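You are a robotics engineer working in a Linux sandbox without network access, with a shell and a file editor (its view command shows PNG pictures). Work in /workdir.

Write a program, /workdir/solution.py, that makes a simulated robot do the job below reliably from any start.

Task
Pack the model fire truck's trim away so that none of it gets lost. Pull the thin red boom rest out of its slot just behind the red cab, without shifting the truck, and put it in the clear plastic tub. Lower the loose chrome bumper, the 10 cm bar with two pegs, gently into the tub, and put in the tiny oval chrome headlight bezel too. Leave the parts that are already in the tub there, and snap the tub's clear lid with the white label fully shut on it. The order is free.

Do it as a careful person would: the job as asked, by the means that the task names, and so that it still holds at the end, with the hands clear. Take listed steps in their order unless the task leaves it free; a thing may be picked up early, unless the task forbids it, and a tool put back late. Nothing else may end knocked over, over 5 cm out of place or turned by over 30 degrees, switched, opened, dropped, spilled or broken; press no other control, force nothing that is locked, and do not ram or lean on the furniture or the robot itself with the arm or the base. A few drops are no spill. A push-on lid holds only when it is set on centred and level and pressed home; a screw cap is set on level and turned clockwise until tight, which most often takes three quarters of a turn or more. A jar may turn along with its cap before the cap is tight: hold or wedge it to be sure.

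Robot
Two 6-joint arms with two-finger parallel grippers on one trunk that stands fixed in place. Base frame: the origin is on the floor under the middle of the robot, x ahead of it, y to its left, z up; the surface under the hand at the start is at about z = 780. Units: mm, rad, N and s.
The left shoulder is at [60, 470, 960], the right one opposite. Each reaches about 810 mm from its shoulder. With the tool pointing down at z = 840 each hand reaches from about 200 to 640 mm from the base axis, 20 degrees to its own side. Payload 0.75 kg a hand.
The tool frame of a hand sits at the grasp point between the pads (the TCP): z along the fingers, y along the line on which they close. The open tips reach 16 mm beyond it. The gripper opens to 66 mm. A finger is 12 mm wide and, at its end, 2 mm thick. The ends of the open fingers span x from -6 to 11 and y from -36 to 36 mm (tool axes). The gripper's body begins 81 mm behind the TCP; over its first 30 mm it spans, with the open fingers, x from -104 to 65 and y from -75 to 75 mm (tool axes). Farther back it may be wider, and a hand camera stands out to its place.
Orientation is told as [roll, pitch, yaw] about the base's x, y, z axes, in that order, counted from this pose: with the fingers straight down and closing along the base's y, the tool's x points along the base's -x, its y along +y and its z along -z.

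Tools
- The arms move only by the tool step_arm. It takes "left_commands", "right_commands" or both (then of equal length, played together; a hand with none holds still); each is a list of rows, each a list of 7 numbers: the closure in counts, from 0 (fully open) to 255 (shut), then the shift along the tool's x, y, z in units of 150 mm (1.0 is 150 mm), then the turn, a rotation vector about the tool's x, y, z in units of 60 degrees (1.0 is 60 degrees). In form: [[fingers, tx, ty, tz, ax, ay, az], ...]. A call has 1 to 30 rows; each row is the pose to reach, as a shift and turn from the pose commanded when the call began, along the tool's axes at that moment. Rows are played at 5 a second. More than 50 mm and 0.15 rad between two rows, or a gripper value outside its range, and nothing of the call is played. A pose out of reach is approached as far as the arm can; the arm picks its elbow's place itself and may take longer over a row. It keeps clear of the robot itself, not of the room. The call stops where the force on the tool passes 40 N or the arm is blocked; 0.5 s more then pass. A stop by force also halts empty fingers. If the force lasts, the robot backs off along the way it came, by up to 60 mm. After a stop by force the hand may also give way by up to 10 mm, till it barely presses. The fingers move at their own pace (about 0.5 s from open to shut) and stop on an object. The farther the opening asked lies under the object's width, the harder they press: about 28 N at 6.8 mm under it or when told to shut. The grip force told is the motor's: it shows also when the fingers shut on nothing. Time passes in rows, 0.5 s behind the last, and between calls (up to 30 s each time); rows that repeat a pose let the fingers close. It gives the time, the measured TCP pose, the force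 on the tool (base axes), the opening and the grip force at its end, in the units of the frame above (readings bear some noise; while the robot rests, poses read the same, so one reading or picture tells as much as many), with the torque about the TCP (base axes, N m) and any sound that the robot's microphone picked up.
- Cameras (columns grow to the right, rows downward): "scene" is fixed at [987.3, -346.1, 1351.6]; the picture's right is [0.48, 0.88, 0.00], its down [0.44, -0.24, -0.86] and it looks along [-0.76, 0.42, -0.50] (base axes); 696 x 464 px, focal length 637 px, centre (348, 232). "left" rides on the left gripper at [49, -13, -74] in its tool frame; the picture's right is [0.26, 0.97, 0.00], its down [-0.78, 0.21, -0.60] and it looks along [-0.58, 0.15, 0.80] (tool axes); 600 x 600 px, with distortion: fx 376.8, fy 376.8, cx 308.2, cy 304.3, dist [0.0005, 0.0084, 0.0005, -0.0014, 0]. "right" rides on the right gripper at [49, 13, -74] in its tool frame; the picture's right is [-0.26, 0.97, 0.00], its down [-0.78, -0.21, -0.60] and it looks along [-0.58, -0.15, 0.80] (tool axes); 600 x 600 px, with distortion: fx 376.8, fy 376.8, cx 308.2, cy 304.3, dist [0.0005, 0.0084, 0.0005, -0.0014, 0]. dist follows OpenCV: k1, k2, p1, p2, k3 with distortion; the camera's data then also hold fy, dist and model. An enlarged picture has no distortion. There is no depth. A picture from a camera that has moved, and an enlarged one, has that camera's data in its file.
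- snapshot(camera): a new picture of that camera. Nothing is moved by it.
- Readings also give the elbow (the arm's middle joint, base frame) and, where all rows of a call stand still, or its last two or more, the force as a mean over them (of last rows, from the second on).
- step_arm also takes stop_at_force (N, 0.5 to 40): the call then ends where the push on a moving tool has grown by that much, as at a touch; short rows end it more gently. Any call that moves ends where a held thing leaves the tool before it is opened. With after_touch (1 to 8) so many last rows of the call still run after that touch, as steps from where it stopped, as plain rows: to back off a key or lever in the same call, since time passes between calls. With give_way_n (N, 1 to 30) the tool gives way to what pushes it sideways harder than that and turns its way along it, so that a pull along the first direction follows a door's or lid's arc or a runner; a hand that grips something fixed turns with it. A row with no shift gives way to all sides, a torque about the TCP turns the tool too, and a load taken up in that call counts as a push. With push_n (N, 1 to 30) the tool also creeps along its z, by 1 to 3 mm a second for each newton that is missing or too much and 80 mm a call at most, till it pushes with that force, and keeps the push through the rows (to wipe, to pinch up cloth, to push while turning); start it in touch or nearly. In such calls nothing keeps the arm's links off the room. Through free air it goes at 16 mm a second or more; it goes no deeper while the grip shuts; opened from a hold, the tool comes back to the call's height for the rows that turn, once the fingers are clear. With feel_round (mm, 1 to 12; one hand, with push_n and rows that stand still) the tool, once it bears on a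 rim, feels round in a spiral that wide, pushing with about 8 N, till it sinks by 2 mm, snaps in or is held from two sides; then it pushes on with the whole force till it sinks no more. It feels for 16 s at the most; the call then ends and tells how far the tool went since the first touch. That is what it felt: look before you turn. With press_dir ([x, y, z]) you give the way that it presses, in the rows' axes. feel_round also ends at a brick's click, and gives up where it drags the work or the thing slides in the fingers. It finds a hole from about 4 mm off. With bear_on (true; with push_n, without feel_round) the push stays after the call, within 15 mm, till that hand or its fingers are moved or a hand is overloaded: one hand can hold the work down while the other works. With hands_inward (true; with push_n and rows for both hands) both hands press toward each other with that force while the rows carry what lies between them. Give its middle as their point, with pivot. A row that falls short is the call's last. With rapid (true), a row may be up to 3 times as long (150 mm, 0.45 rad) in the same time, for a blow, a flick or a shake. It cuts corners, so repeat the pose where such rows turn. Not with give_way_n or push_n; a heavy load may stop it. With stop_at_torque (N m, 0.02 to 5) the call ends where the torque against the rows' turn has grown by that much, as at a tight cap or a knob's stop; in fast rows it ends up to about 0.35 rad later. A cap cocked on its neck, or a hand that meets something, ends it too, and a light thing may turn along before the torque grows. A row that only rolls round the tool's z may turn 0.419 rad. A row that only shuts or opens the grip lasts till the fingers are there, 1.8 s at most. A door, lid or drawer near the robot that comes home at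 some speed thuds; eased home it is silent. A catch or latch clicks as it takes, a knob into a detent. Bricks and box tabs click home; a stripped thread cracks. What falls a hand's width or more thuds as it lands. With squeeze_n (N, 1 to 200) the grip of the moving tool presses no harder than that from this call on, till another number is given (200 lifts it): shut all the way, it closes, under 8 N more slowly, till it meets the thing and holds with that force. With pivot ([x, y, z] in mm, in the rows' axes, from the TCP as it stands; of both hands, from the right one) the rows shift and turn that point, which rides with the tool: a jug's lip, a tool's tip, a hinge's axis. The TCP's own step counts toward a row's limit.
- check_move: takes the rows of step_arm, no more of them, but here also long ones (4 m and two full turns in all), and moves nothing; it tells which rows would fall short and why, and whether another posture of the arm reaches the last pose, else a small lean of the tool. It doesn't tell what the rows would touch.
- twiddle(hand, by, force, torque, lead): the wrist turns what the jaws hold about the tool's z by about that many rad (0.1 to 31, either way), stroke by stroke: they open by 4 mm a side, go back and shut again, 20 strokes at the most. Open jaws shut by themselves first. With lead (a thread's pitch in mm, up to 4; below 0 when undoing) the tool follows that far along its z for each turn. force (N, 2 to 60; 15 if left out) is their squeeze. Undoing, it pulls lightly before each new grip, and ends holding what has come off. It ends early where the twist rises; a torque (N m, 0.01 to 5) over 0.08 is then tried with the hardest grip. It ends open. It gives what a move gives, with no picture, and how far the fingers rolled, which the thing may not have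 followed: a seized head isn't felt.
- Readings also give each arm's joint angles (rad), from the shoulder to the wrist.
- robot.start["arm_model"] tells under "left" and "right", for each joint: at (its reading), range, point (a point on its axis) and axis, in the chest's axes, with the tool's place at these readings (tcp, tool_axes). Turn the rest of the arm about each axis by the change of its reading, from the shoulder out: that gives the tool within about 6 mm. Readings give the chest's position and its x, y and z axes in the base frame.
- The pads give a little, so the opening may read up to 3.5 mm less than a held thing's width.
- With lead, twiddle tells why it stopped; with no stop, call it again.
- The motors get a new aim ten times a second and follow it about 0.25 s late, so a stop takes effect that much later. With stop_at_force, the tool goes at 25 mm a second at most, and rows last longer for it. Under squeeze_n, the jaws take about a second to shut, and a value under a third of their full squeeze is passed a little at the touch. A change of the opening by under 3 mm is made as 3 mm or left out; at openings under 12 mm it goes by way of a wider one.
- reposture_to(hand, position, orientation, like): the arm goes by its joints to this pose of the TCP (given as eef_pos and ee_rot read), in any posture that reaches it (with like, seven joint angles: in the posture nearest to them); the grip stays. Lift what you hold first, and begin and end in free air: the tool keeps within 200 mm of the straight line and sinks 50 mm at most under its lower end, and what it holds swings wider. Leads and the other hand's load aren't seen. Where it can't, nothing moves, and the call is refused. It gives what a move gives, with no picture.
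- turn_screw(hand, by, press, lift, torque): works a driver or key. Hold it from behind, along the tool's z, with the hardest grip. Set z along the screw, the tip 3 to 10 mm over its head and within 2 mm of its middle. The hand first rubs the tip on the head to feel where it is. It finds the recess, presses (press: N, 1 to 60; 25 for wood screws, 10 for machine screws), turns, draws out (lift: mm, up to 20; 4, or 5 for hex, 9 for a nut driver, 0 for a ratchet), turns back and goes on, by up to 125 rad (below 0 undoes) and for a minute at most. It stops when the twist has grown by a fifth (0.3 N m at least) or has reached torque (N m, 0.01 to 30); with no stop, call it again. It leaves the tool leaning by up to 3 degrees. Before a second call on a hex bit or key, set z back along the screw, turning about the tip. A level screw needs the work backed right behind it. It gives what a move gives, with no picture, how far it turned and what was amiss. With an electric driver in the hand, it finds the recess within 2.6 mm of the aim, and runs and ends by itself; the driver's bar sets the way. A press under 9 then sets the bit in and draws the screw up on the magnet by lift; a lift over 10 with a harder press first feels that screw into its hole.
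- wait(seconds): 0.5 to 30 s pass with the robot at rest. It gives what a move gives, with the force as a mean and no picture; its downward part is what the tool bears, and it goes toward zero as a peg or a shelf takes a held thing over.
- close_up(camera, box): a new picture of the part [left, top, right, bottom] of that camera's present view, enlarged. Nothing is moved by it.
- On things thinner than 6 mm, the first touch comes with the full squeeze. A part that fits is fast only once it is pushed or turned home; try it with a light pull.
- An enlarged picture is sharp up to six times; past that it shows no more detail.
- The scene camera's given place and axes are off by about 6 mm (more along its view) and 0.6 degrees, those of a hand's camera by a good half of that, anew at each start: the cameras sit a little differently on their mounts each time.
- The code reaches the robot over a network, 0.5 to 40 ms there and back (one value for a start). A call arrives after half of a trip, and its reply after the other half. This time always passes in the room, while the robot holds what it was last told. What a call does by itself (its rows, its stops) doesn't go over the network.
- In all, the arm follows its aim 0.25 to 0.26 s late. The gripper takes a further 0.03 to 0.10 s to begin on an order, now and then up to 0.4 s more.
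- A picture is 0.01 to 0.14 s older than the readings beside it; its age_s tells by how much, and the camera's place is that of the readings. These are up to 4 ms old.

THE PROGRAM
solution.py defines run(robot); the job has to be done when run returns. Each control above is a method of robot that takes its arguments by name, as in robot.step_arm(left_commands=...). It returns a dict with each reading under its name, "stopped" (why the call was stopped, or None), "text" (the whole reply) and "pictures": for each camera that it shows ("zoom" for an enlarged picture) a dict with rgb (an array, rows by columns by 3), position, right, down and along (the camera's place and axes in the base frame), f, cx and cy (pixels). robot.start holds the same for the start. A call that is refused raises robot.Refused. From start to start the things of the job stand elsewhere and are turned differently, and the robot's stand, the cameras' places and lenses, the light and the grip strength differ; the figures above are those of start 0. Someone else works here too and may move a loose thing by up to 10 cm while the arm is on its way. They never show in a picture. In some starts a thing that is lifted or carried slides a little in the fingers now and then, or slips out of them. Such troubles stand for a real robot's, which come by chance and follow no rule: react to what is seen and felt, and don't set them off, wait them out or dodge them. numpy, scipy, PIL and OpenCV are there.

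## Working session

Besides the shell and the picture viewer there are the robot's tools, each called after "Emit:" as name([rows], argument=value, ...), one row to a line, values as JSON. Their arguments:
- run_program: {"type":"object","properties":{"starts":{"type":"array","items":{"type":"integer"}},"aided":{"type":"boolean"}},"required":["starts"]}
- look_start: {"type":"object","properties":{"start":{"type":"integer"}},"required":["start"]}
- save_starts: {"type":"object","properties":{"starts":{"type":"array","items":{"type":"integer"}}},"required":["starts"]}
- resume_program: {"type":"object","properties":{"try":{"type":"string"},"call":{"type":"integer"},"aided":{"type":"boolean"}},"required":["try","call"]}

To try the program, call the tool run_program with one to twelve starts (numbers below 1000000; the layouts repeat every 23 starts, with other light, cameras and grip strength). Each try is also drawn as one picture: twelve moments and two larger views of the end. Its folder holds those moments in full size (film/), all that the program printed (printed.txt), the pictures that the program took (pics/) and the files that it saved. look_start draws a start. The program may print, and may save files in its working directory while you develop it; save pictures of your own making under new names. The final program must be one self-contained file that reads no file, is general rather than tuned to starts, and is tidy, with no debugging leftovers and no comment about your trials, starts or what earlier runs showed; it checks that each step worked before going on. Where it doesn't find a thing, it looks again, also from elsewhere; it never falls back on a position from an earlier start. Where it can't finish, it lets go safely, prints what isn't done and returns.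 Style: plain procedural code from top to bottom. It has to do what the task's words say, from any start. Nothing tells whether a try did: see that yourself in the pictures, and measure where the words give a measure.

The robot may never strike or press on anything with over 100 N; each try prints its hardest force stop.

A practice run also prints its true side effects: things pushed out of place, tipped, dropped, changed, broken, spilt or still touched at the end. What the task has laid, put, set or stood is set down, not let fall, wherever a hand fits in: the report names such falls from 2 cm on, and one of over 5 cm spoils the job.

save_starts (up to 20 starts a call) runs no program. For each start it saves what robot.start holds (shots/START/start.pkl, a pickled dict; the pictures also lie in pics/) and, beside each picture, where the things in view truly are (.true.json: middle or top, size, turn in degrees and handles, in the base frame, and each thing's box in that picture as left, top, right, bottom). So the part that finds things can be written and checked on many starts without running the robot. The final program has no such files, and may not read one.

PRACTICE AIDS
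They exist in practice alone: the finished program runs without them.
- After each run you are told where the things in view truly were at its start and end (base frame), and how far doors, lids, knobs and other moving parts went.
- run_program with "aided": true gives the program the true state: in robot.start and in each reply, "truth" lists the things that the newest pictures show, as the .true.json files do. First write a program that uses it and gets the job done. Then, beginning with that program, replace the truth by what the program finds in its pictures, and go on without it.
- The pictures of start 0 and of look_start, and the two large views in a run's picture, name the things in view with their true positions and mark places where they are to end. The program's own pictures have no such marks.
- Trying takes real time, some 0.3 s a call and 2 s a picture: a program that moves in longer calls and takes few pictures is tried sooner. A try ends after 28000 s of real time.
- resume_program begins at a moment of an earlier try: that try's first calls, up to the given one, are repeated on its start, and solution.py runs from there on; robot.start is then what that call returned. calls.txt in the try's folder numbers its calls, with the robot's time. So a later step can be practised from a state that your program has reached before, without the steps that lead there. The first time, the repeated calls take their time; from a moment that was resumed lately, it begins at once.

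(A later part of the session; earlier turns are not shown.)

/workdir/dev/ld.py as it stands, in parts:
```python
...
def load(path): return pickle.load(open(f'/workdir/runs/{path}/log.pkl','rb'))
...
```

Emit:
run_program(starts=[4000,4001,4002,4003,4004,4005,4006,4007,4008,4009,4010,4011], aided=false)

```text
start 4000: the program ran to its end; ended at 484 s after 261 calls; force stops 1, the hardest at 40 N; side effects: none; picture: runs/047_start4000/film.png
truly, at the start (base frame, mm): boom rest middle [638.0, 103.0, 854.0], turned -89.0 degrees; parts tub middle [405.0, 85.0, 805.0], turned 6.0 degrees; chrome bumper middle [426.0, 392.0, 792.0], turned 43.0 degrees; headlight bezel middle [343.0, 211.0, 782.0], turned -135.0 degrees; model extinguisher middle [392.0, 42.0, 785.0], turned 2.0 degrees; model extinguisher middle [414.0, 43.0, 785.0], turned 12.0 degrees; tub lid middle [380.0, -100.0, 783.0], turned -90.0 degrees; roof beacon middle [383.0, 100.0, 786.0], turned 2.0 degrees; roof beacon middle [416.0, 101.0, 786.0], turned 2.0 degrees; model fire truck middle [640.0, 1.0, 824.0], turned -89.0 degrees; rear left wheel middle [608.0, -125.0, 804.0], turned to -0.0 degrees (shut 0.0, open 360.0); front left wheel middle [595.0, 154.0, 804.0], turned to -0.0 degrees (shut 0.0, open 360.0); truck cab middle [637.0, 178.0, 841.0], turned -89.0 degrees; rear right wheel middle [677.0, -123.0, 804.0], turned to -0.0 degrees (shut 0.0, open 360.0); magnifier head middle [652.0, 318.0, 1254.0], turned to -0.0 degrees (shut -15.0, open 60.0); front right wheel middle [680.0, 156.0, 804.0], turned to -0.0 degrees (shut 0.0, open 360.0)
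truly, at the end (base frame, mm): boom rest middle [434.0, 64.0, 783.0], turned -160.0 degrees; parts tub middle [399.0, 85.0, 805.0], turned 6.0 degrees; chrome bumper middle [394.0, 141.0, 794.0], turned 95.0 degrees; headlight bezel middle [381.0, 74.0, 783.0], turned -85.0 degrees; wax tin middle [555.0, -430.0, 787.0], turned -90.0 degrees; dusting brush middle [507.0, -634.0, 785.0], turned -89.0 degrees; cement brush middle [545.0, -611.0, 783.0], turned -92.0 degrees; wide paint brush middle [580.0, -612.0, 784.0], turned -86.0 degrees; fine paint brush middle [612.0, -611.0, 783.0], turned -89.0 degrees; mixing cup middle [670.0, -520.0, 801.0], turned -90.0 degrees; magnifier head middle [652.0, 318.0, 1254.0], turned to -0.0 degrees (shut -15.0, open 60.0); tub lid middle [399.0, 85.0, 828.0], turned -175.0 degrees; roof beacon middle [378.0, 100.0, 786.0], turned 0.0 degrees; mixing cup middle [695.0, -590.0, 801.0], turned -90.0 degrees; roof beacon middle [412.0, 101.0, 786.0], turned 3.0 degrees
truly, parts that move: rear left wheel turns from 0 (shut) to 360 (open) degrees: -0 at the start, -0 to 6.9 on the way, 6.9 at the end; front left wheel turns from 0 (shut) to 360 (open) degrees: -0 at the start, -0 to 7.7 on the way, 4.8 at the end; rear right wheel turns from 0 (shut) to 360 (open) degrees: -0 at the start, -0 to 7.9 on the way, 7.9 at the end; magnifier head turns from -15 (shut) to 60 (open) degrees: -0 at the start, -0 to -0 on the way, -0 at the end; front right wheel turns from 0 (shut) to 360 (open) degrees: -0 at the start, -0 to 8.7 on the way, 5.8 at the end; clothes peg leg turns from 0 (shut) to 14 (open) degrees: -0 at the start, -0 to -0 on the way, -0 at the end; clothes peg leg turns from 0 (shut) to 14 (open) degrees: -0 at the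 start, -0 to -0 on the way, -0 at the end; clothes peg leg turns from 0 (shut) to 14 (open) degrees: -0 at the start, -0 to -0 on the way, -0 at the end
The trim is in the tub and the lid is shut.

start 4001: the program ran to its end; ended at 442 s after 237 calls; force stops 0; side effects: none; picture: runs/047_start4001/film.png
truly, at the start (base frame, mm): boom rest middle [638.0, 53.0, 854.0], turned -89.0 degrees; parts tub middle [393.0, 28.0, 805.0], turned -101.0 degrees; chrome bumper middle [443.0, 263.0, 792.0], turned 13.0 degrees; headlight bezel middle [364.0, 278.0, 782.0], turned 102.0 degrees; model extinguisher middle [350.0, 31.0, 785.0], turned -95.0 degrees; roof beacon middle [405.0, 13.0, 786.0], turned -105.0 degrees; model extinguisher middle [356.0, 52.0, 785.0], turned -105.0 degrees; tub lid middle [380.0, -150.0, 783.0], turned -90.0 degrees; roof beacon middle [413.0, 44.0, 786.0], turned -105.0 degrees; model fire truck middle [640.0, -49.0, 824.0], turned -89.0 degrees; rear left wheel middle [608.0, -175.0, 804.0], turned to -0.0 degrees (shut 0.0, open 360.0); front left wheel middle [595.0, 104.0, 804.0], turned to -0.0 degrees (shut 0.0, open 360.0); truck cab middle [637.0, 128.0, 841.0], turned -89.0 degrees; magnifier head middle [652.0, 268.0, 1254.0], turned to -0.0 degrees (shut -15.0, open 60.0)
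truly, at the end (base frame, mm): boom rest middle [370.0, 1.0, 783.0], turned -128.0 degrees; parts tub middle [389.0, 33.0, 805.0], turned -101.0 degrees; chrome bumper middle [428.0, 28.0, 794.0], turned -160.0 degrees; headlight bezel middle [383.0, 56.0, 783.0], turned 170.0 degrees; wax tin middle [555.0, -480.0, 787.0], turned -90.0 degrees; cement brush middle [545.0, -661.0, 783.0], turned -92.0 degrees; dusting brush middle [507.0, -684.0, 785.0], turned -89.0 degrees; wide paint brush middle [580.0, -662.0, 784.0], turned -86.0 degrees; fine paint brush middle [612.0, -661.0, 783.0], turned -89.0 degrees; mixing cup middle [670.0, -570.0, 801.0], turned -90.0 degrees; magnifier head middle [652.0, 268.0, 1254.0], turned to -0.0 degrees (shut -15.0, open 60.0)
truly, parts that move: rear left wheel turns from 0 (shut) to 360 (open) degrees: -0 at the start, -5.6 to -0 on the way, -5.6 at the end; front left wheel turns from 0 (shut) to 360 (open) degrees: -0 at the start, -5.6 to -0 on the way, -5.6 at the end; magnifier head turns from -15 (shut) to 60 (open) degrees: -0 at the start, -0 to -0 on the way, -0 at the end; clothes peg leg turns from 0 (shut) to 14 (open) degrees: -0 at the start, -0 to -0 on the way, -0 at the end; clothes peg leg turns from 0 (shut) to 14 (open) degrees: -0 at the start, -0 to -0 on the way, -0 at the end; clothes peg leg turns from 0 (shut) to 14 (open) degrees: -0 at the start, -0 to -0 on the way, -0 at the end; clothes peg leg turns from 0 (shut) to 14 (open) degrees: -0 at the start, -0 to -0 on the way, -0 at the end
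The trim is in the tub and the lid is shut.

start 4002: the program ran to its end; ended at 420 s after 224 calls; force stops 0; side effects: none; picture: runs/047_start4002/film.png
truly, at the start (base frame, mm): boom rest middle [638.0, 53.0, 854.0], turned -89.0 degrees; parts tub middle [414.0, 41.0, 805.0], turned -124.0 degrees; chrome bumper middle [376.0, 179.0, 792.0], turned -89.0 degrees; headlight bezel middle [433.0, 264.0, 782.0], turned -26.0 degrees; model extinguisher middle [389.0, 78.0, 785.0], turned -128.0 degrees; tub lid middle [380.0, -150.0, 783.0], turned -90.0 degrees; model extinguisher middle [376.0, 61.0, 785.0], turned -118.0 degrees; roof beacon middle [439.0, 48.0, 786.0], turned -128.0 degrees; roof beacon middle [419.0, 23.0, 786.0], turned -128.0 degrees; truck cab middle [637.0, 128.0, 841.0], turned -89.0 degrees; front left wheel middle [595.0, 104.0, 804.0], turned to -0.0 degrees (shut 0.0, open 360.0); model fire truck middle [640.0, -49.0, 824.0], turned -89.0 degrees; rear left wheel middle [608.0, -175.0, 804.0], turned to -0.0 degrees (shut 0.0, open 360.0)
truly, at the end (base frame, mm): boom rest middle [380.0, 31.0, 783.0], turned -172.0 degrees; parts tub middle [409.0, 45.0, 805.0], turned -124.0 degrees; chrome bumper middle [443.0, 25.0, 794.0], turned 176.0 degrees; headlight bezel middle [413.0, 66.0, 783.0], turned -34.0 degrees; wax tin middle [555.0, -480.0, 787.0], turned -90.0 degrees; cement brush middle [545.0, -661.0, 783.0], turned -92.0 degrees; dusting brush middle [507.0, -684.0, 785.0], turned -89.0 degrees; wide paint brush middle [580.0, -662.0, 784.0], turned -86.0 degrees; fine paint brush middle [612.0, -661.0, 783.0], turned -89.0 degrees; mixing cup middle [670.0, -570.0, 801.0],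 turned -90.0 degrees
truly, parts that move: front left wheel turns from 0 (shut) to 360 (open) degrees: -0 at the start, -5.6 to 5 on the way, 0.1 at the end; rear left wheel turns from 0 (shut) to 360 (open) degrees: -0 at the start, -5.5 to -0 on the way, -5.5 at the end; clothes peg leg turns from 0 (shut) to 14 (open) degrees: -0 at the start, -0 to -0 on the way, -0 at the end; clothes peg leg turns from 0 (shut) to 14 (open) degrees: -0 at the start, -0 to -0 on the way, -0 at the end; clothes peg leg turns from 0 (shut) to 14 (open) degrees: -0 at the start, -0 to -0 on the way, -0 at the end; front right wheel turns from 0 (shut) to 360 (open) degrees: -0 at the start, -0 to 0.3 on the way, 0.3 at the end
The trim is in the tub and the lid is shut.

start 4003: the program ran to its end; ended at 409 s after 224 calls; force stops 0; side effects: none; picture: runs/047_start4003/film.png
truly, at the start (base frame, mm): boom rest middle [638.0, 53.0, 854.0], turned -89.0 degrees; parts tub middle [378.0, 47.0, 805.0], turned 162.0 degrees; chrome bumper middle [458.0, 224.0, 792.0], turned 156.0 degrees; headlight bezel middle [248.0, 230.0, 782.0], turned -175.0 degrees; roof beacon middle [392.0, 25.0, 786.0], turned 158.0 degrees; roof beacon middle [362.0, 37.0, 786.0], turned 158.0 degrees; tub lid middle [380.0, -150.0, 783.0], turned -90.0 degrees; model extinguisher middle [407.0, 81.0, 785.0], turned 158.0 degrees; model extinguisher middle [386.0, 89.0, 785.0], turned 168.0 degrees; magnifier head middle [652.0, 268.0, 1254.0], turned to -0.0 degrees (shut -15.0, open 60.0); model fire truck middle [640.0, -49.0, 824.0], turned -89.0 degrees; rear left wheel middle [608.0, -175.0, 804.0], turned to -0.0 degrees (shut 0.0, open 360.0); front left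 wheel middle [595.0, 104.0, 804.0], turned to -0.0 degrees (shut 0.0, open 360.0); truck cab middle [637.0, 128.0, 841.0], turned -89.0 degrees
truly, at the end (base frame, mm): boom rest middle [351.0, 74.0, 783.0], turned -12.0 degrees; parts tub middle [377.0, 49.0, 805.0], turned 162.0 degrees; chrome bumper middle [366.0, -4.0, 794.0], turned -93.0 degrees; headlight bezel middle [397.0, 52.0, 783.0], turned 73.0 degrees; wax tin middle [555.0, -480.0, 787.0], turned -90.0 degrees; cement brush middle [545.0, -661.0, 783.0], turned -92.0 degrees; dusting brush middle [507.0, -684.0, 785.0], turned -89.0 degrees; wide paint brush middle [580.0, -662.0, 784.0], turned -86.0 degrees; fine paint brush middle [612.0, -661.0, 783.0], turned -89.0 degrees; mixing cup middle [670.0, -570.0, 801.0], turned -90.0 degrees; magnifier head middle [652.0, 268.0, 1254.0], turned to -0.0 degrees (shut -15.0, open 60.0); model extinguisher middle [385.0, 90.0, 785.0], turned 168.0 degrees
truly, parts that move: magnifier head turns from -15 (shut) to 60 (open) degrees: -0 at the start, -0 to -0 on the way, -0 at the end; rear left wheel turns from 0 (shut) to 360 (open) degrees: -0 at the start, -1.7 to -0 on the way, -1.7 at the end; front left wheel turns from 0 (shut) to 360 (open) degrees: -0 at the start, -1.7 to 4.6 on the way, -1.7 at the end; clothes peg leg turns from 0 (shut) to 14 (open) degrees: -0 at the start, -0 to -0 on the way, -0 at the end; clothes peg leg turns from 0 (shut) to 14 (open) degrees: -0 at the start, -0 to -0 on the way, -0 at the end; clothes peg leg turns from 0 (shut) to 14 (open) degrees: -0 at the start, -0 to -0 on the way, -0 at the end; clothes peg leg turns from 0 (shut) to 14 (open) degrees: -0 at the start, -0 to -0 on the way, -0 at the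 end
The trim is in the tub and the lid is shut.

start 4004: the program ran to its end; ended at 427 s after 227 calls; force stops 0; side effects: none; picture: runs/047_start4004/film.png
truly, at the start (base frame, mm): boom rest middle [638.0, 53.0, 854.0], turned -89.0 degrees; parts tub middle [405.0, 39.0, 805.0], turned -171.0 degrees; chrome bumper middle [348.0, 218.0, 792.0], turned 177.0 degrees; headlight bezel middle [295.0, 220.0, 782.0], turned 55.0 degrees; tub lid middle [380.0, -150.0, 783.0], turned -90.0 degrees; roof beacon middle [395.0, 23.0, 786.0], turned -175.0 degrees; roof beacon middle [427.0, 25.0, 786.0], turned -175.0 degrees; model extinguisher middle [394.0, 80.0, 785.0], turned -165.0 degrees; model extinguisher middle [416.0, 82.0, 785.0], turned -175.0 degrees; rear left wheel middle [608.0, -175.0, 804.0], turned to -0.0 degrees (shut 0.0, open 360.0); model fire truck middle [640.0, -49.0, 824.0], turned -89.0 degrees; front left wheel middle [595.0, 104.0, 804.0], turned to -0.0 degrees (shut 0.0, open 360.0); truck cab middle [637.0, 128.0, 841.0], turned -89.0 degrees
truly, at the end (base frame, mm): boom rest middle [362.0, 57.0, 783.0], turned 162.0 degrees; parts tub middle [396.0, 44.0, 805.0], turned -172.0 degrees; chrome bumper middle [403.0, 5.0, 794.0], turned 128.0 degrees; headlight bezel middle [413.0, 56.0, 783.0], turned 98.0 degrees; wax tin middle [555.0, -480.0, 787.0], turned -90.0 degrees; cement brush middle [545.0, -661.0, 783.0], turned -92.0 degrees; dusting brush middle [507.0, -684.0, 785.0], turned -89.0 degrees; wide paint brush middle [580.0, -662.0, 784.0], turned -86.0 degrees; fine paint brush middle [612.0, -661.0, 783.0], turned -89.0 degrees; mixing cup middle [670.0, -570.0, 801.0],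 turned -90.0 degrees
truly, parts that move: rear left wheel turns from 0 (shut) to 360 (open) degrees: -0 at the start, -2.1 to -0 on the way, -2.1 at the end; front left wheel turns from 0 (shut) to 360 (open) degrees: -0 at the start, -2.1 to 5.4 on the way, -2.1 at the end; clothes peg leg turns from 0 (shut) to 14 (open) degrees: -0 at the start, -0 to -0 on the way, -0 at the end; clothes peg leg turns from 0 (shut) to 14 (open) degrees: -0 at the start, -0 to -0 on the way, -0 at the end; clothes peg leg turns from 0 (shut) to 14 (open) degrees: -0 at the start, -0 to -0 on the way, -0 at the end; clothes peg leg turns from 0 (shut) to 14 (open) degrees: -0 at the start, -0 to -0 on the way, -0 at the end; front right wheel turns from 0 (shut) to 360 (open) degrees: -0 at the start, -2.1 to -0 on the way, -2.1 at the end
The trim is in the tub and the lid is shut.

start 4005: the program ran to its end; ended at 416 s after 230 calls; force stops 0; side effects: none; picture: runs/047_start4005/film.png
truly, at the start (base frame, mm): boom rest middle [638.0, 54.0, 854.0], turned -89.0 degrees; parts tub middle [368.0, 36.0, 805.0], turned -80.0 degrees; chrome bumper middle [335.0, 272.0, 792.0], turned -18.0 degrees; headlight bezel middle [449.0, 150.0, 782.0], turned -24.0 degrees; tub lid middle [380.0, -150.0, 783.0], turned -90.0 degrees; model extinguisher middle [327.0, 23.0, 785.0], turned -74.0 degrees; roof beacon middle [381.0, 59.0, 786.0], turned -84.0 degrees; model extinguisher middle [324.0, 45.0, 785.0], turned -84.0 degrees; roof beacon middle [385.0, 27.0, 786.0], turned -84.0 degrees; magnifier head middle [651.0, 268.0, 1254.0], turned to -0.0 degrees (shut -15.0, open 60.0); truck cab middle [637.0, 128.0, 841.0], turned -89.0 degrees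; front left wheel middle [595.0, 104.0, 804.0], turned to -0.0 degrees (shut 0.0, open 360.0); front right wheel middle [679.0, 106.0, 804.0], turned to -0.0 degrees (shut 0.0, open 360.0); rear left wheel middle [608.0, -175.0, 804.0], turned to -0.0 degrees (shut 0.0, open 360.0); model fire truck middle [640.0, -49.0, 824.0], turned -89.0 degrees
truly, at the end (base frame, mm): boom rest middle [361.0, 4.0, 783.0], turned -106.0 degrees; parts tub middle [369.0, 40.0, 805.0], turned -80.0 degrees; chrome bumper middle [424.0, 51.0, 794.0], turned 26.0 degrees; headlight bezel middle [356.0, 56.0, 783.0], turned -170.0 degrees; clothes peg leg middle [520.0, 590.0, 790.0], turned to -0.0 degrees (shut 0.0, open 14.0); wax tin middle [555.0, -480.0, 787.0], turned -90.0 degrees; clothes peg middle [520.0, 585.0, 784.0], turned -95.0 degrees; clothes peg leg middle [550.0, 590.0, 790.0], turned to -0.0 degrees (shut 0.0, open 14.0); clothes peg middle [550.0, 585.0, 784.0], turned -87.0 degrees; clothes peg leg middle [579.0, 590.0, 790.0], turned to -0.0 degrees (shut 0.0, open 14.0); clothes peg middle [580.0, 585.0, 784.0], turned -79.0 degrees; cement brush middle [545.0, -661.0, 783.0], turned -92.0 degrees; dusting brush middle [507.0, -684.0, 785.0], turned -89.0 degrees; wide paint brush middle [580.0, -662.0, 784.0], turned -86.0 degrees; fine paint brush middle [612.0, -661.0, 783.0], turned -89.0 degrees; mixing cup middle [670.0, -570.0, 801.0], turned -90.0 degrees
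truly, parts that move: magnifier head turns from -15 (shut) to 60 (open) degrees: -0 at the start, -0 to -0 on the way, -0 at the end; front left wheel turns from 0 (shut) to 360 (open) degrees: -0 at the start, -1.4 to 1.6 on the way, -1.4 at the end; front right wheel turns from 0 (shut) to 360 (open) degrees: -0 at the start, -1.4 to 1.6 on the way, -1.4 at the end; rear left wheel turns from 0 (shut) to 360 (open) degrees: -0 at the start, -1.4 to -0 on the way, -1.4 at the end; clothes peg leg turns from 0 (shut) to 14 (open) degrees: -0 at the start, -0 to -0 on the way, -0 at the end; clothes peg leg turns from 0 (shut) to 14 (open) degrees: -0 at the start, -0 to -0 on the way, -0 at the end; clothes peg leg turns from 0 (shut) to 14 (open) degrees: -0 at the start, -0 to -0 on the way, -0 at the end; clothes peg leg turns from 0 (shut) to 14 (open) degrees: -0 at the start, -0 to -0 on the way, -0 at the end
The trim is in the tub and the lid is shut.

start 4006: the program ran to its end; ended at 369 s after 205 calls; force stops 0; side effects: none; picture: runs/047_start4006/film.png
truly, at the start (base frame, mm): boom rest middle [638.0, 103.0, 854.0], turned -89.0 degrees; parts tub middle [380.0, 80.0, 805.0], turned -90.0 degrees; chrome bumper middle [388.0, 217.0, 792.0], turned 62.0 degrees; headlight bezel middle [264.0, 225.0, 782.0], turned -83.0 degrees; model extinguisher middle [339.0, 97.0, 785.0], turned -94.0 degrees; roof beacon middle [397.0, 100.0, 786.0], turned -94.0 degrees; tub lid middle [380.0, -100.0, 783.0], turned -90.0 degrees; model extinguisher middle [337.0, 75.0, 785.0], turned -84.0 degrees; roof beacon middle [395.0, 68.0, 786.0], turned -94.0 degrees; truck cab middle [637.0, 178.0, 841.0], turned -89.0 degrees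; front left wheel middle [595.0, 154.0, 804.0], turned to -0.0 degrees (shut 0.0, open 360.0); rear left wheel middle [608.0, -125.0, 804.0], turned to -0.0 degrees (shut 0.0, open 360.0); model fire truck middle [640.0, 1.0, 824.0], turned -89.0 degrees; front right wheel middle [680.0, 156.0, 804.0], turned to -0.0 degrees (shut 0.0, open 360.0)
truly, at the end (base frame, mm): boom rest middle [366.0, 45.0, 783.0], turned -119.0 degrees; parts tub middle [383.0, 79.0, 805.0], turned -90.0 degrees; chrome bumper middle [438.0, 81.0, 794.0], turned 15.0 degrees; headlight bezel middle [376.0, 96.0, 783.0], turned -180.0 degrees; wax tin middle [555.0, -430.0, 787.0], turned -90.0 degrees; dusting brush middle [507.0, -634.0, 785.0], turned -89.0 degrees; cement brush middle [545.0, -611.0, 783.0], turned -92.0 degrees; wide paint brush middle [580.0, -612.0, 784.0], turned -86.0 degrees; fine paint brush middle [612.0, -611.0, 783.0], turned -89.0 degrees; mixing cup middle [670.0, -520.0, 801.0], turned -90.0 degrees; tub lid middle [383.0, 79.0, 828.0], turned -90.0 degrees; mixing cup middle [695.0, -590.0, 801.0], turned -90.0 degrees; model extinguisher middle [342.0, 96.0, 785.0], turned -94.0 degrees; roof beacon middle [400.0, 99.0, 786.0], turned -95.0 degrees
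truly, parts that move: front left wheel turns from 0 (shut) to 360 (open) degrees: -0 at the start, -0 to 4.2 on the way, 2.6 at the end; rear left wheel turns from 0 (shut) to 360 (open) degrees: -0 at the start, -0 to 2.6 on the way, 2.6 at the end; front right wheel turns from 0 (shut) to 360 (open) degrees: -0 at the start, -0 to 4.2 on the way, 2.6 at the end; clothes peg leg turns from 0 (shut) to 14 (open) degrees: -0 at the start, -0 to -0 on the way, -0 at the end; rear right wheel turns from 0 (shut) to 360 (open) degrees: -0 at the start, -0 to 2.6 on the way, 2.6 at the end; clothes peg leg turns from 0 (shut) to 14 (open) degrees: -0 at the start, -0 to -0 on the way, -0 at the end; clothes peg leg turns from 0 (shut) to 14 (open) degrees: -0 at the start, -0 to -0 on the way, -0 at the end; clothes peg leg turns from 0 (shut) to 14 (open) degrees: -0 at the start, -0 to -0 on the way, -0 at the end
The trim is in the tub and the lid is shut.

start 4007: the program ran to its end; ended at 514 s after 271 calls; force stops 0; side effects: none; picture: runs/047_start4007/film.png
truly, at the start (base frame, mm): boom rest middle [638.0, 53.0, 854.0], turned -89.0 degrees; parts tub middle [380.0, 30.0, 805.0], turned -90.0 degrees; chrome bumper middle [372.0, 248.0, 792.0], turned 58.0 degrees; headlight bezel middle [345.0, 115.0, 782.0], turned 84.0 degrees; tub lid middle [380.0, -150.0, 783.0], turned -90.0 degrees; model extinguisher middle [337.0, 25.0, 785.0], turned -84.0 degrees; roof beacon middle [395.0, 18.0, 786.0], turned -94.0 degrees; model extinguisher middle [339.0, 47.0, 785.0], turned -94.0 degrees; roof beacon middle [397.0, 50.0, 786.0], turned -94.0 degrees; rear left wheel middle [608.0, -175.0, 804.0], turned to -0.0 degrees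 (shut 0.0, open 360.0); front left wheel middle [595.0, 104.0, 804.0], turned to -0.0 degrees (shut 0.0, open 360.0); truck cab middle [637.0, 128.0, 841.0], turned -89.0 degrees; model fire truck middle [640.0, -49.0, 824.0], turned -89.0 degrees; magnifier head middle [652.0, 268.0, 1254.0], turned to -0.0 degrees (shut -15.0, open 60.0)
truly, at the end (base frame, mm): boom rest middle [439.0, 29.0, 783.0], turned -177.0 degrees; parts tub middle [373.0, 29.0, 805.0], turned -91.0 degrees; chrome bumper middle [314.0, 28.0, 796.0], turned -178.0 degrees; headlight bezel middle [365.0, -5.0, 783.0], turned 75.0 degrees; wax tin middle [555.0, -480.0, 787.0], turned -90.0 degrees; cement brush middle [545.0, -661.0, 783.0], turned -92.0 degrees; dusting brush middle [507.0, -684.0, 785.0], turned -89.0 degrees; wide paint brush middle [580.0, -662.0, 784.0], turned -86.0 degrees; fine paint brush middle [612.0, -661.0, 783.0], turned -89.0 degrees; mixing cup middle [670.0, -570.0, 801.0], turned -90.0 degrees; magnifier head middle [652.0, 268.0, 1254.0], turned to -0.0 degrees (shut -15.0, open 60.0)
truly, parts that move: rear left wheel turns from 0 (shut) to 360 (open) degrees: -0 at the start, -0 to 0.4 on the way, 0.4 at the end; front left wheel turns from 0 (shut) to 360 (open) degrees: -0 at the start, -0 to 5.6 on the way, 0.4 at the end; magnifier head turns from -15 (shut) to 60 (open) degrees: -0 at the start, -0 to -0 on the way, -0 at the end; clothes peg leg turns from 0 (shut) to 14 (open) degrees: -0 at the start, -0 to -0 on the way, -0 at the end; clothes peg leg turns from 0 (shut) to 14 (open) degrees: -0 at the start, -0 to -0 on the way, -0 at the end; clothes peg leg turns from 0 (shut) to 14 (open) degrees: -0 at the start, -0 to -0 on the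 way, -0 at the end; clothes peg leg turns from 0 (shut) to 14 (open) degrees: -0 at the start, -0 to -0 on the way, -0 at the end; front right wheel turns from 0 (shut) to 360 (open) degrees: -0 at the start, -0 to 0.4 on the way, 0.4 at the end
The trim is in the tub and the lid is shut.

start 4008: the program ran to its end; ended at 468 s after 248 calls; force stops 0; side effects: none; picture: runs/047_start4008/film.png
truly, at the start (base frame, mm): boom rest middle [638.0, 53.0, 854.0], turned -89.0 degrees; parts tub middle [398.0, 48.0, 805.0], turned -42.0 degrees; chrome bumper middle [387.0, 283.0, 792.0], turned -16.0 degrees; headlight bezel middle [256.0, 284.0, 782.0], turned -63.0 degrees; model extinguisher middle [358.0, 29.0, 785.0], turned -46.0 degrees; model extinguisher middle [373.0, 13.0, 785.0], turned -36.0 degrees; tub lid middle [380.0, -150.0, 783.0], turned -90.0 degrees; roof beacon middle [395.0, 74.0, 786.0], turned -46.0 degrees; roof beacon middle [417.0, 51.0, 786.0], turned -46.0 degrees; magnifier head middle [652.0, 268.0, 1254.0], turned to -0.0 degrees (shut -15.0, open 60.0); truck cab middle [637.0, 128.0, 841.0], turned -89.0 degrees; front left wheel middle [595.0, 104.0, 804.0], turned to -0.0 degrees (shut 0.0, open 360.0); model fire truck middle [640.0, -49.0, 824.0], turned -89.0 degrees; rear left wheel middle [608.0, -175.0, 804.0], turned to -0.0 degrees (shut 0.0, open 360.0)
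truly, at the end (base frame, mm): boom rest middle [418.0, 12.0, 795.0], turned 153.0 degrees; parts tub middle [401.0, 51.0, 805.0], turned -41.0 degrees; chrome bumper middle [436.0, 93.0, 794.0], turned 64.0 degrees; headlight bezel middle [384.0, 56.0, 783.0], turned -130.0 degrees; wax tin middle [555.0, -480.0, 787.0], turned -90.0 degrees; cement brush middle [545.0, -661.0, 783.0], turned -92.0 degrees; dusting brush middle [507.0, -684.0, 785.0], turned -89.0 degrees; wide paint brush middle [580.0, -662.0, 784.0], turned -86.0 degrees; fine paint brush middle [612.0, -661.0, 783.0], turned -89.0 degrees; mixing cup middle [670.0, -570.0, 801.0], turned -90.0 degrees; magnifier head middle [652.0, 268.0, 1254.0], turned to -0.0 degrees (shut -15.0, open 60.0)
truly, parts that move: magnifier head turns from -15 (shut) to 60 (open) degrees: -0 at the start, -0 to -0 on the way, -0 at the end; front left wheel turns from 0 (shut) to 360 (open) degrees: -0 at the start, -0 to 5.6 on the way, 2.7 at the end; rear left wheel turns from 0 (shut) to 360 (open) degrees: -0 at the start, -0 to 2.7 on the way, 2.7 at the end; clothes peg leg turns from 0 (shut) to 14 (open) degrees: -0 at the start, -0 to -0 on the way, -0 at the end; clothes peg leg turns from 0 (shut) to 14 (open) degrees: -0 at the start, -0 to -0 on the way, -0 at the end; clothes peg leg turns from 0 (shut) to 14 (open) degrees: -0 at the start, -0 to -0 on the way, -0 at the end; clothes peg leg turns from 0 (shut) to 14 (open) degrees: -0 at the start, -0 to -0 on the way, -0 at the end
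The trim is in the tub and the lid is shut.

start 4009: the program ran to its end; ended at 413 s after 225 calls; force stops 0; side effects: none; picture: runs/047_start4009/film.png
truly, at the start (base frame, mm): boom rest middle [638.0, 53.0, 854.0], turned -89.0 degrees; parts tub middle [408.0, 41.0, 805.0], turned 110.0 degrees; chrome bumper middle [348.0, 275.0, 792.0], turned 161.0 degrees; headlight bezel middle [422.0, 259.0, 782.0], turned -19.0 degrees; tub lid middle [380.0, -150.0, 783.0], turned -90.0 degrees; roof beacon middle [399.0, 16.0, 786.0], turned 106.0 degrees; roof beacon middle [390.0, 47.0, 786.0], turned 106.0 degrees; model extinguisher middle [453.0, 39.0, 785.0], turned 106.0 degrees; model extinguisher middle [446.0, 60.0, 785.0], turned 116.0 degrees; magnifier head middle [652.0, 268.0, 1254.0], turned to -0.0 degrees (shut -15.0, open 60.0); rear left wheel middle [608.0, -175.0, 804.0], turned to -0.0 degrees (shut 0.0, open 360.0); model fire truck middle [640.0, -49.0, 824.0], turned -89.0 degrees; truck cab middle [637.0, 128.0, 841.0], turned -89.0 degrees; clothes peg leg middle [521.0, 590.0, 790.0], turned to -0.0 degrees (shut 0.0, open 14.0); front right wheel middle [679.0, 106.0, 804.0], turned to -0.0 degrees (shut 0.0, open 360.0); clothes peg middle [520.0, 585.0, 784.0], turned -95.0 degrees
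truly, at the end (base frame, mm): boom rest middle [413.0, 82.0, 783.0], turned -72.0 degrees; parts tub middle [404.0, 42.0, 805.0], turned 110.0 degrees; chrome bumper middle [356.0, 19.0, 794.0], turned -145.0 degrees; headlight bezel middle [420.0, 27.0, 783.0], turned -160.0 degrees; clothes peg leg middle [521.0, 590.0, 790.0], turned to -0.0 degrees (shut 0.0, open 14.0); wax tin middle [555.0, -480.0, 787.0], turned -90.0 degrees; clothes peg middle [520.0, 585.0, 784.0], turned -95.0 degrees; clothes peg leg middle [550.0, 590.0, 790.0], turned to -0.0 degrees (shut 0.0, open 14.0); clothes peg middle [550.0, 585.0, 784.0], turned -87.0 degrees; cement brush middle [545.0, -661.0, 783.0], turned -92.0 degrees; dusting brush middle [507.0, -684.0, 785.0], turned -89.0 degrees; wide paint brush middle [580.0, -662.0, 784.0], turned -86.0 degrees; fine paint brush middle [612.0, -661.0, 783.0], turned -89.0 degrees; mixing cup middle [670.0, -570.0, 801.0], turned -90.0 degrees; magnifier head middle [652.0, 268.0, 1254.0], turned to -0.0 degrees (shut -15.0, open 60.0)
truly, parts that move: magnifier head turns from -15 (shut) to 60 (open) degrees: -0 at the start, -0 to -0 on the way, -0 at the end; rear left wheel turns from 0 (shut) to 360 (open) degrees: -0 at the start, -0 to 2.7 on the way, 2.7 at the end; clothes peg leg turns from 0 (shut) to 14 (open) degrees: -0 at the start, -0 to -0 on the way, -0 at the end; front right wheel turns from 0 (shut) to 360 (open) degrees: -0 at the start, -0.7 to 5.6 on the way, 2.7 at the end; clothes peg leg turns from 0 (shut) to 14 (open) degrees: -0 at the start, -0 to -0 on the way, -0 at the end; clothes peg leg turns from 0 (shut) to 14 (open) degrees: -0 at the start, -0 to -0 on the way, -0 at the end; clothes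 peg leg turns from 0 (shut) to 14 (open) degrees: -0 at the start, -0 to -0 on the way, -0 at the end; front left wheel turns from 0 (shut) to 360 (open) degrees: -0 at the start, -0.7 to 5.6 on the way, 2.7 at the end
The trim is in the tub and the lid is shut.

start 4010: the program ran to its end; ended at 543 s after 292 calls; force stops 0; side effects: none; picture: runs/047_start4010/film.png
truly, at the start (base frame, mm): boom rest middle [638.0, 53.0, 854.0], turned -89.0 degrees; parts tub middle [415.0, 28.0, 805.0], turned 94.0 degrees; chrome bumper middle [338.0, 299.0, 792.0], turned 32.0 degrees; headlight bezel middle [286.0, 122.0, 782.0], turned -151.0 degrees; roof beacon middle [400.0, 7.0, 786.0], turned 90.0 degrees; tub lid middle [380.0, -150.0, 783.0], turned -90.0 degrees; roof beacon middle [400.0, 39.0, 786.0], turned 90.0 degrees; model extinguisher middle [458.0, 14.0, 785.0], turned 90.0 degrees; model extinguisher middle [458.0, 36.0, 785.0], turned 100.0 degrees; model fire truck middle [640.0, -49.0, 824.0], turned -89.0 degrees; rear left wheel middle [608.0, -175.0, 804.0], turned to -0.0 degrees (shut 0.0, open 360.0); front left wheel middle [595.0, 104.0, 804.0], turned to -0.0 degrees (shut 0.0, open 360.0); truck cab middle [637.0, 128.0, 841.0], turned -89.0 degrees
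truly, at the end (base frame, mm): boom rest middle [428.0, 67.0, 783.0], turned -90.0 degrees; parts tub middle [413.0, 34.0, 805.0], turned 94.0 degrees; chrome bumper middle [355.0, 28.0, 794.0], turned -176.0 degrees; headlight bezel middle [422.0, 15.0, 783.0], turned 19.0 degrees; clothes peg leg middle [521.0, 590.0, 790.0], turned to -0.0 degrees (shut 0.0, open 14.0); clothes peg middle [520.0, 585.0, 784.0], turned -95.0 degrees; wax tin middle [555.0, -480.0, 787.0], turned -90.0 degrees; clothes peg leg middle [550.0, 590.0, 790.0], turned to -0.0 degrees (shut 0.0, open 14.0); clothes peg middle [550.0, 585.0, 784.0], turned -87.0 degrees; cement brush middle [545.0, -661.0, 783.0], turned -92.0 degrees; dusting brush middle [507.0, -684.0, 785.0], turned -89.0 degrees; wide paint brush middle [580.0, -662.0, 784.0], turned -86.0 degrees; fine paint brush middle [612.0, -661.0, 783.0], turned -89.0 degrees; mixing cup middle [670.0, -570.0, 801.0], turned -90.0 degrees
truly, parts that move: rear left wheel turns from 0 (shut) to 360 (open) degrees: -0 at the start, -0.1 to -0 on the way, -0.1 at the end; front left wheel turns from 0 (shut) to 360 (open) degrees: -0 at the start, -0.4 to 4.5 on the way, -0.1 at the end; clothes peg leg turns from 0 (shut) to 14 (open) degrees: -0 at the start, -0 to -0 on the way, -0 at the end; magnifier head turns from -15 (shut) to 60 (open) degrees: -0 at the start, -0 to -0 on the way, -0 at the end; clothes peg leg turns from 0 (shut) to 14 (open) degrees: -0 at the start, -0 to -0 on the way, -0 at the end; clothes peg leg turns from 0 (shut) to 14 (open) degrees: -0 at the start, -0 to -0 on the way, -0 at the end
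The trim is in the tub and the lid is shut.

start 4011: the program ran to its end; ended at 422 s after 228 calls; force stops 0; side effects: none; picture: runs/047_start4011/film.png
truly, at the start (base frame, mm): boom rest middle [638.0, 53.0, 854.0], turned -89.0 degrees; parts tub middle [370.0, 44.0, 805.0], turned -105.0 degrees; chrome bumper middle [302.0, 252.0, 792.0], turned 27.0 degrees; headlight bezel middle [244.0, 168.0, 782.0], turned -113.0 degrees; tub lid middle [380.0, -150.0, 783.0], turned -90.0 degrees; roof beacon middle [381.0, 28.0, 786.0], turned -109.0 degrees; model extinguisher middle [328.0, 50.0, 785.0], turned -99.0 degrees; roof beacon middle [392.0, 59.0, 786.0], turned -109.0 degrees; model extinguisher middle [335.0, 71.0, 785.0], turned -109.0 degrees; rear left wheel middle [608.0, -175.0, 804.0], turned to -0.0 degrees (shut 0.0, open 360.0); truck cab middle [637.0, 128.0, 841.0], turned -89.0 degrees; model fire truck middle [640.0, -49.0, 824.0], turned -89.0 degrees; front left wheel middle [595.0, 104.0, 804.0], turned to -0.0 degrees (shut 0.0, open 360.0)
truly, at the end (base frame, mm): boom rest middle [348.0, 17.0, 783.0], turned -115.0 degrees; parts tub middle [371.0, 43.0, 805.0], turned -105.0 degrees; chrome bumper middle [409.0, 37.0, 794.0], turned -166.0 degrees; headlight bezel middle [369.0, 66.0, 783.0], turned -16.0 degrees; wax tin middle [555.0, -480.0, 787.0], turned -90.0 degrees; clothes peg leg middle [521.0, 590.0, 790.0], turned to -0.0 degrees (shut 0.0, open 14.0); clothes peg middle [520.0, 585.0, 784.0], turned -95.0 degrees; clothes peg leg middle [550.0, 590.0, 790.0], turned to -0.0 degrees (shut 0.0, open 14.0); clothes peg middle [550.0, 585.0, 784.0], turned -87.0 degrees; clothes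 peg leg middle [579.0, 590.0, 790.0], turned to -0.0 degrees (shut 0.0, open 14.0); clothes peg middle [580.0, 585.0, 784.0], turned -79.0 degrees; cement brush middle [545.0, -661.0, 783.0], turned -92.0 degrees; dusting brush middle [507.0, -684.0, 785.0], turned -89.0 degrees; wide paint brush middle [580.0, -662.0, 784.0], turned -86.0 degrees; fine paint brush middle [612.0, -661.0, 783.0], turned -89.0 degrees; mixing cup middle [670.0, -570.0, 801.0], turned -90.0 degrees
truly, parts that move: rear left wheel turns from 0 (shut) to 360 (open) degrees: -0 at the start, -4.6 to -0 on the way, -4.6 at the end; front left wheel turns from 0 (shut) to 360 (open) degrees: -0 at the start, -6.2 to -0 on the way, -6.2 at the end; clothes peg leg turns from 0 (shut) to 14 (open) degrees: -0 at the start, -0 to -0 on the way, -0 at the end; clothes peg leg turns from 0 (shut) to 14 (open) degrees: -0 at the start, -0 to -0 on the way, -0 at the end; clothes peg leg turns from 0 (shut) to 14 (open) degrees: -0 at the start, -0 to -0 on the way, -0 at the end
The trim is in the tub and the lid is shut.
```

View /workdir/runs/047_start4008/film.png

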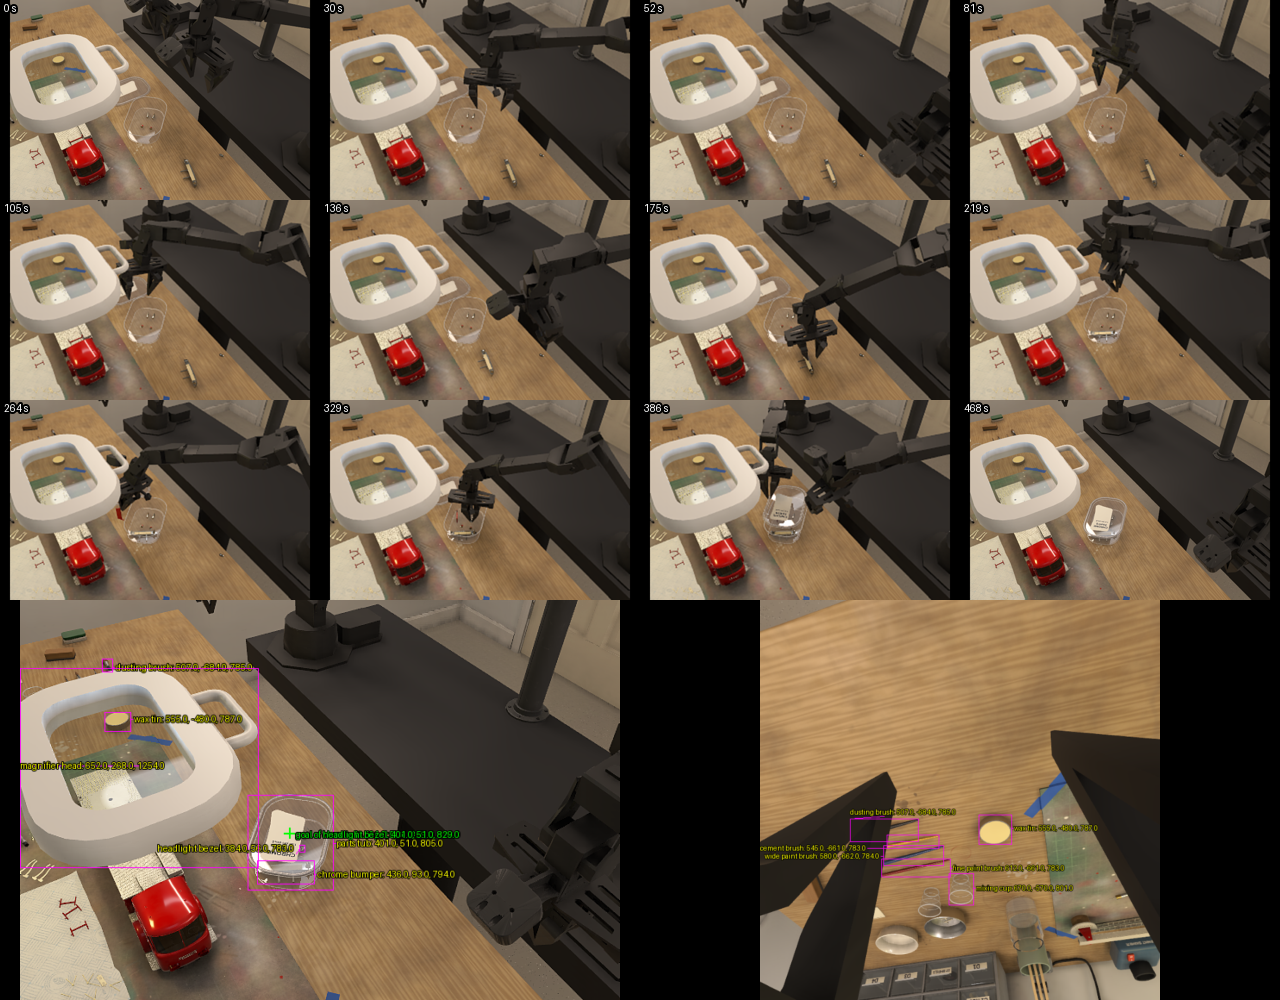

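```bash
cd /workdir; cp solution.py solution_047.py; rm -rf src_047; cp -r src src_047; ls runs/047_start4008 runs/047_start4008/film; ls runs/047_start4008/pics | tail -12; cat runs/047_start4008/printed.txt; sed -n 1,208p src/85_lid.py
```

```text
runs/047_start4008:
calls.txt
film
film.png
pics
printed.txt
solution.py

runs/047_start4008/film:
00_0s.png
01_30s.png
02_52s.png
03_81s.png
04_105s.png
05_136s.png
06_175s.png
07_219s.png
08_264s.png
09_329s.png
10_386s.png
11_468s.png
224_right.json
224_right.png
237_left.json
237_left.png
244_left.json
244_left.png
253_right.json
253_right.png
264_right.json
264_right.png
284_right.json
284_right.png
The trim is in the tub and the lid is shut.


# ---------------------------------------------------------------- the lid
# Heights of the lid's underside over the table: perched on the rim, and pressed home.

LID_LOOSE, LID_HOME = 48.3, 44.3
LID_RIM, RIM_WIDTH = 61.5, 7.6
LID_EDGE = (94.0, 66.0, 52.0, 0.0)
CORNERS = np.array([(x, y, 0.0) for x in (-75, 75) for y in (-50, 50)])


def pinches():
    """The ways to pinch one of the rim's long sides, each as (cost, tool pose in the lid's frame)."""
    for side, along, lean, yaw in product((1, -1), (0, 18, -18, 36, -36), (0, 8, -8, 15, -15, 22, -22), (0.0, np.pi)):
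        tip = np.array([along, side * LID_RIM, 2 + 5 * abs(np.sin(lean * DEG))])
        yield abs(along) / 18 + abs(lean) / 7, tool_at(tip, yaw, lean * DEG)


def seat_for(world, arm, held):
    """The lid's pose over the tub, turned the way that suits the arm better, and the strain of setting it there."""
    seats = [world.places["tub"] @ turn for turn in (np.eye(4), HALF_TURN)]
    strains = [strain(arm, shifted(seat, LID_LOOSE * UP) @ inverse(held)) for seat in seats]
    return seats[np.argmin(strains)], min(strains)


def best_pinch(world):
    """The arm and the tool pose in the lid's frame that suit both lifting the lid and setting it on; or None."""
    lid, hand, options = world.places["lid"], hand_points(24.0), []
    for arm, (cost, pinch) in product(world.arms.values(), pinches()):
        tool = lid @ pinch
        cost += strain(arm, tool) + 2 * seat_for(world, arm, inverse(pinch))[1]
        cost += 3 * max(TABLE - apply(tool, hand)[:, 2].min(), 0)
        if np.isfinite(cost) and lid[2, 3] < TABLE + 8:
            way = outward_and_down(arm, tool)
            path = np.vstack([apply(shifted(tool, -back * way), hand) for back in (0, 17, RUN_UP)])
            cost += 3 * max(6 - clearance(world, path), 0)
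        options.append((cost, arm, pinch))
    cost, arm, pinch = min(options, key=lambda option: option[0])
    return (arm, pinch) if cost < 40 else None


def grip_lid(world):
    """Pinches the lid by its rim, after a last look. Gives the arm that holds it, or None."""
    for _ in range(3):
        plan = best_pinch(world)
        if not plan:
            return None
        arm, pinch = plan
        planned = world.places["lid"]
        tool = planned @ pinch
        view = look_from(world, arm, shifted(tool, (HOVER + 14) * UP + 10 * tool[:3, 0] * (1, 1, 0)))
        fit = fit_lid(view, planned, LYING, 4.0)
        if fit.support.min() < 0.5:
            return None
        lid = world.places["lid"] = fit.pose
        if np.linalg.norm(lid[:2, 3] - planned[:2, 3]) < 5:
            set_fingers(arm, 24.0)
            if arrive(arm, lid @ pinch, tries=2) and take(arm, "lid", lid, RIM_WIDTH):
                return arm
            let_go(arm, 24.0)
    return None


def watch_tub(world, arm):
    """Brings this hand's camera to see the tub at a slant from its own side, clear of the other hand's work."""
    target = world.places["tub"][:3, 3] + 30 * UP
    tool = viewpoint(arm, target, 310, -np.sign(SHOULDER[arm.hand][1]) * 80 * DEG, 45 * DEG)
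    if tool is None:
        return False
    travel(arm, tool)
    if arm.opening < FULL_OPENING - 2:
        set_fingers(arm, FULL_OPENING)
    return True


def see_lid(view, guess):
    """The lid's pose near this guess, or None if the picture doesn't show it there."""
    fit = fit_lid(view, fit_lid(view, guess).pose, reach=3.0)
    return fit.pose if fit.support.min() > 0.4 else None


def corners_off(seat, lid, height):
    """How far each of the lid's corners lies from where it would at this height over its seat."""
    return apply(inverse(seat) @ lid, CORNERS) - CORNERS - height * UP


def carry_lid(world, arm):
    """Lifts the lid and brings it over the tub. Tells whether it is then held there."""
    held = arm.load.held
    seat, effort = seat_for(world, arm, held)
    if not np.isfinite(effort):
        return False
    if (tool_now(arm) @ held)[2, 3] < TABLE + HOVER:
        lift_off_table(world, arm, outline(LID_EDGE)[0])
        now = tool_now(arm)
        if holding(arm):
            move(arm, shifted(now, (TABLE + HOVER + 6 - (now @ held)[2, 3]) * UP), step=12)
    if holding(arm):
        move(arm, shifted(seat, (HOVER + 6) * UP) @ inverse(held), step=20, rest=2)
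    return holding(arm)


def set_lid_on(world, arm):
    """Lays the lid on the tub's rim, steered by the other hand's camera. Tells whether it did."""
    watcher = world.arms[OTHER[arm.hand]]
    for _ in range(6):
        if not (holding(arm) and carry_lid(world, arm) and watch_tub(world, watcher)):
            return False
        view = snapshot(watcher)
        lid = see_lid(view, tool_now(arm) @ arm.load.held)
        if lid is not None:
            arm.load.held = inverse(tool_now(arm)) @ lid
        if not refit_ring(world, view, "tub"):
            if not find_ring(world, watcher, "tub"):
                return False
            park(watcher)
            continue
        seat = seat_for(world, arm, arm.load.held)[0]
        if lid is None or np.abs(corners_off(seat, lid, HOVER + 6)).max() > 12:
            watch_tub(world, watcher)
            continue
        arrive(arm, shifted(seat, (LID_LOOSE + 1.5) * UP) @ inverse(arm.load.held), tries=1)
        view = snapshot(watcher)
        lid = see_lid(view, tool_now(arm) @ arm.load.held) if holding(arm) else None
        if (lid is not None and np.abs(corners_off(seat, lid, LID_LOOSE)[:, :2]).max() < 2.2
                and fit_tub(view, seat, FIXED, 2.0).support.max() > 0.35):
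            nudge(arm, -3.0 * UP, step=1.5)
            let_go(arm, arm.load.release)
            world.places["lid"] = lid
            return True
    return False


def lid_on_tub(world):
    """The heights of the lid's corners over their home, as a hand sees them; None unless it lies on the tub."""
    for watcher in arms_for(world, world.places["lid"][:3, 3])[::-1]:
        make_way(world, watcher)
        lid = see_lid(snapshot(watcher), world.places["lid"]) if watch_tub(world, watcher) else None
        if lid is not None:
            world.places["lid"] = lid
            heights = apply(lid, CORNERS)[:, 2] - TABLE - LID_HOME
            return heights if -3 < heights.min() and heights.max() < 11 else None
    return None


def centre_lid(world):
    """Pushes a lid that is perched on the rim toward its low side, where it drops in."""
    lid = world.places["lid"]
    low = unit(lid[:3, 2] * (1, 1, 0))
    edge = apply(lid, outline(LID_EDGE)[0])
    run_up = 60 * UP - RUN_UP * low
    arm, tool = fingertips_for(world, edge[np.argmin(unit(edge - lid[:3, 3]) @ low)] - 6 * UP - 3 * low, run_up)
    make_way(world, arm)
    travel(arm, shifted(tool, run_up))
    set_fingers(arm, 0.0)
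    arrive(arm, tool, low, tries=1)
    move(arm, shifted(tool, -12 * low), shifted(tool, 60 * UP - 12 * low), step=10)


def press_lid(world):
    """Presses on the lid's middle with shut fingers, harder and harder. Tells whether it was heard to snap."""
    arm, tool = fingertips_for(world, world.places["lid"][:3, 3] + 1.5 * UP, 30 * UP)
    snaps = arm.snaps
    make_way(world, arm)
    travel(arm, shifted(tool, 50 * UP))
    set_fingers(arm, 0.0)
    if arrive(arm, shifted(tool, 2 * UP), within=2.0, tries=1):
        move(arm, shifted(tool, -2 * UP), step=2, free=False)
        touch = arm.q
        for force in range(4, 40, 3):
            if bear_down(arm, touch, force) or arm.snaps > snaps:
                break
        bear_down(arm, arm.q, 1.0)
    move(arm, shifted(tool_now(arm), 60 * UP), step=10)
    return arm.snaps > snaps


def snap_shut(world):
    """Centres the lid that lies on the tub and presses it home. Tells whether it snapped and then lies level."""
    for _ in range(3):
        heights = lid_on_tub(world)
        for _ in range(2):
            if heights is not None and np.ptp(heights) > 1.8:
                centre_lid(world)
                heights = lid_on_tub(world)
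        if heights is None or heights.max() > 5.5:
            return False
        if press_lid(world):
            heights = lid_on_tub(world)
            return heights is not None and heights.max() < 3.5
    return False


def shut_tub(world):
    """Sets the lid on and presses it home. Tells whether it is seen to be shut."""
    for _ in range(6):
        if not find_ring(world, arms_for(world, world.places["lid"][:3, 3])[0], "lid"):
            return False
        arm = grip_lid(world)
        if arm:
            held = arm.load.held
            set_on = set_lid_on(world, arm)
            put_back(world, arm)
            if not set_on:
                world.places["lid"] = levelled(tool_now(arm) @ held)
            elif snap_shut(world):
                return True
    return False
```

```bash
cd /workdir; tail -12 runs/047_start4008/calls.txt | cut -c1-200; python3 - <<'E'
import glob, json, numpy as np, cv2, re
tubs={4000:(399,85),4001:(389,33),4002:(409,45),4003:(377,49),4004:(396,44),4005:(369,40),4006:(383,79),4007:(373,29),4008:(401,51),4009:(404,42),4010:(413,34),4011:(371,43)}
tiles=[]
for s in range(4000,4012):
    f=sorted(glob.glob(f'runs/047_start{s}/pics/*.png'),key=lambda p:int(re.match(r'\d+',p.split('/')[-1]).group()))[-1]
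    im=cv2.imread(f); j=json.load(open(f[:-4]+'.json'))
    d=np.array([*tubs[s],815.])-np.array(j['position'])
    z=d@np.array(j['along']); u=j['cx']+j['f']*(d@np.array(j['right']))/z; v=j['cy']+j['f']*(d@np.array(j['down']))/z
    M=np.array([[1.35,0,190-1.35*u],[0,1.35,150-1.35*v]])
    t=cv2.warpAffine(im,M,(380,300),flags=cv2.INTER_CUBIC)
    cv2.putText(t,f'{s} {f.split("/")[-1]}',(4,16),0,0.55,(0,255,255),2)
    tiles.append(t)
cv2.imwrite('dev/lids047.png',np.vstack([np.hstack(tiles[i:i+4]) for i in (0,4,8)]))
E
```

```text
237 443.9 s step_arm
238 445.6 s step_arm
239 447.3 s step_arm
240 449.0 s step_arm
241 450.8 s step_arm
242 452.5 s step_arm
243 454.6 s step_arm
244 458.4 s step_arm
245 462.3 s step_arm
246 462.3 s snapshot
247 463.5 s step_arm
248 467.6 s step_arm
```

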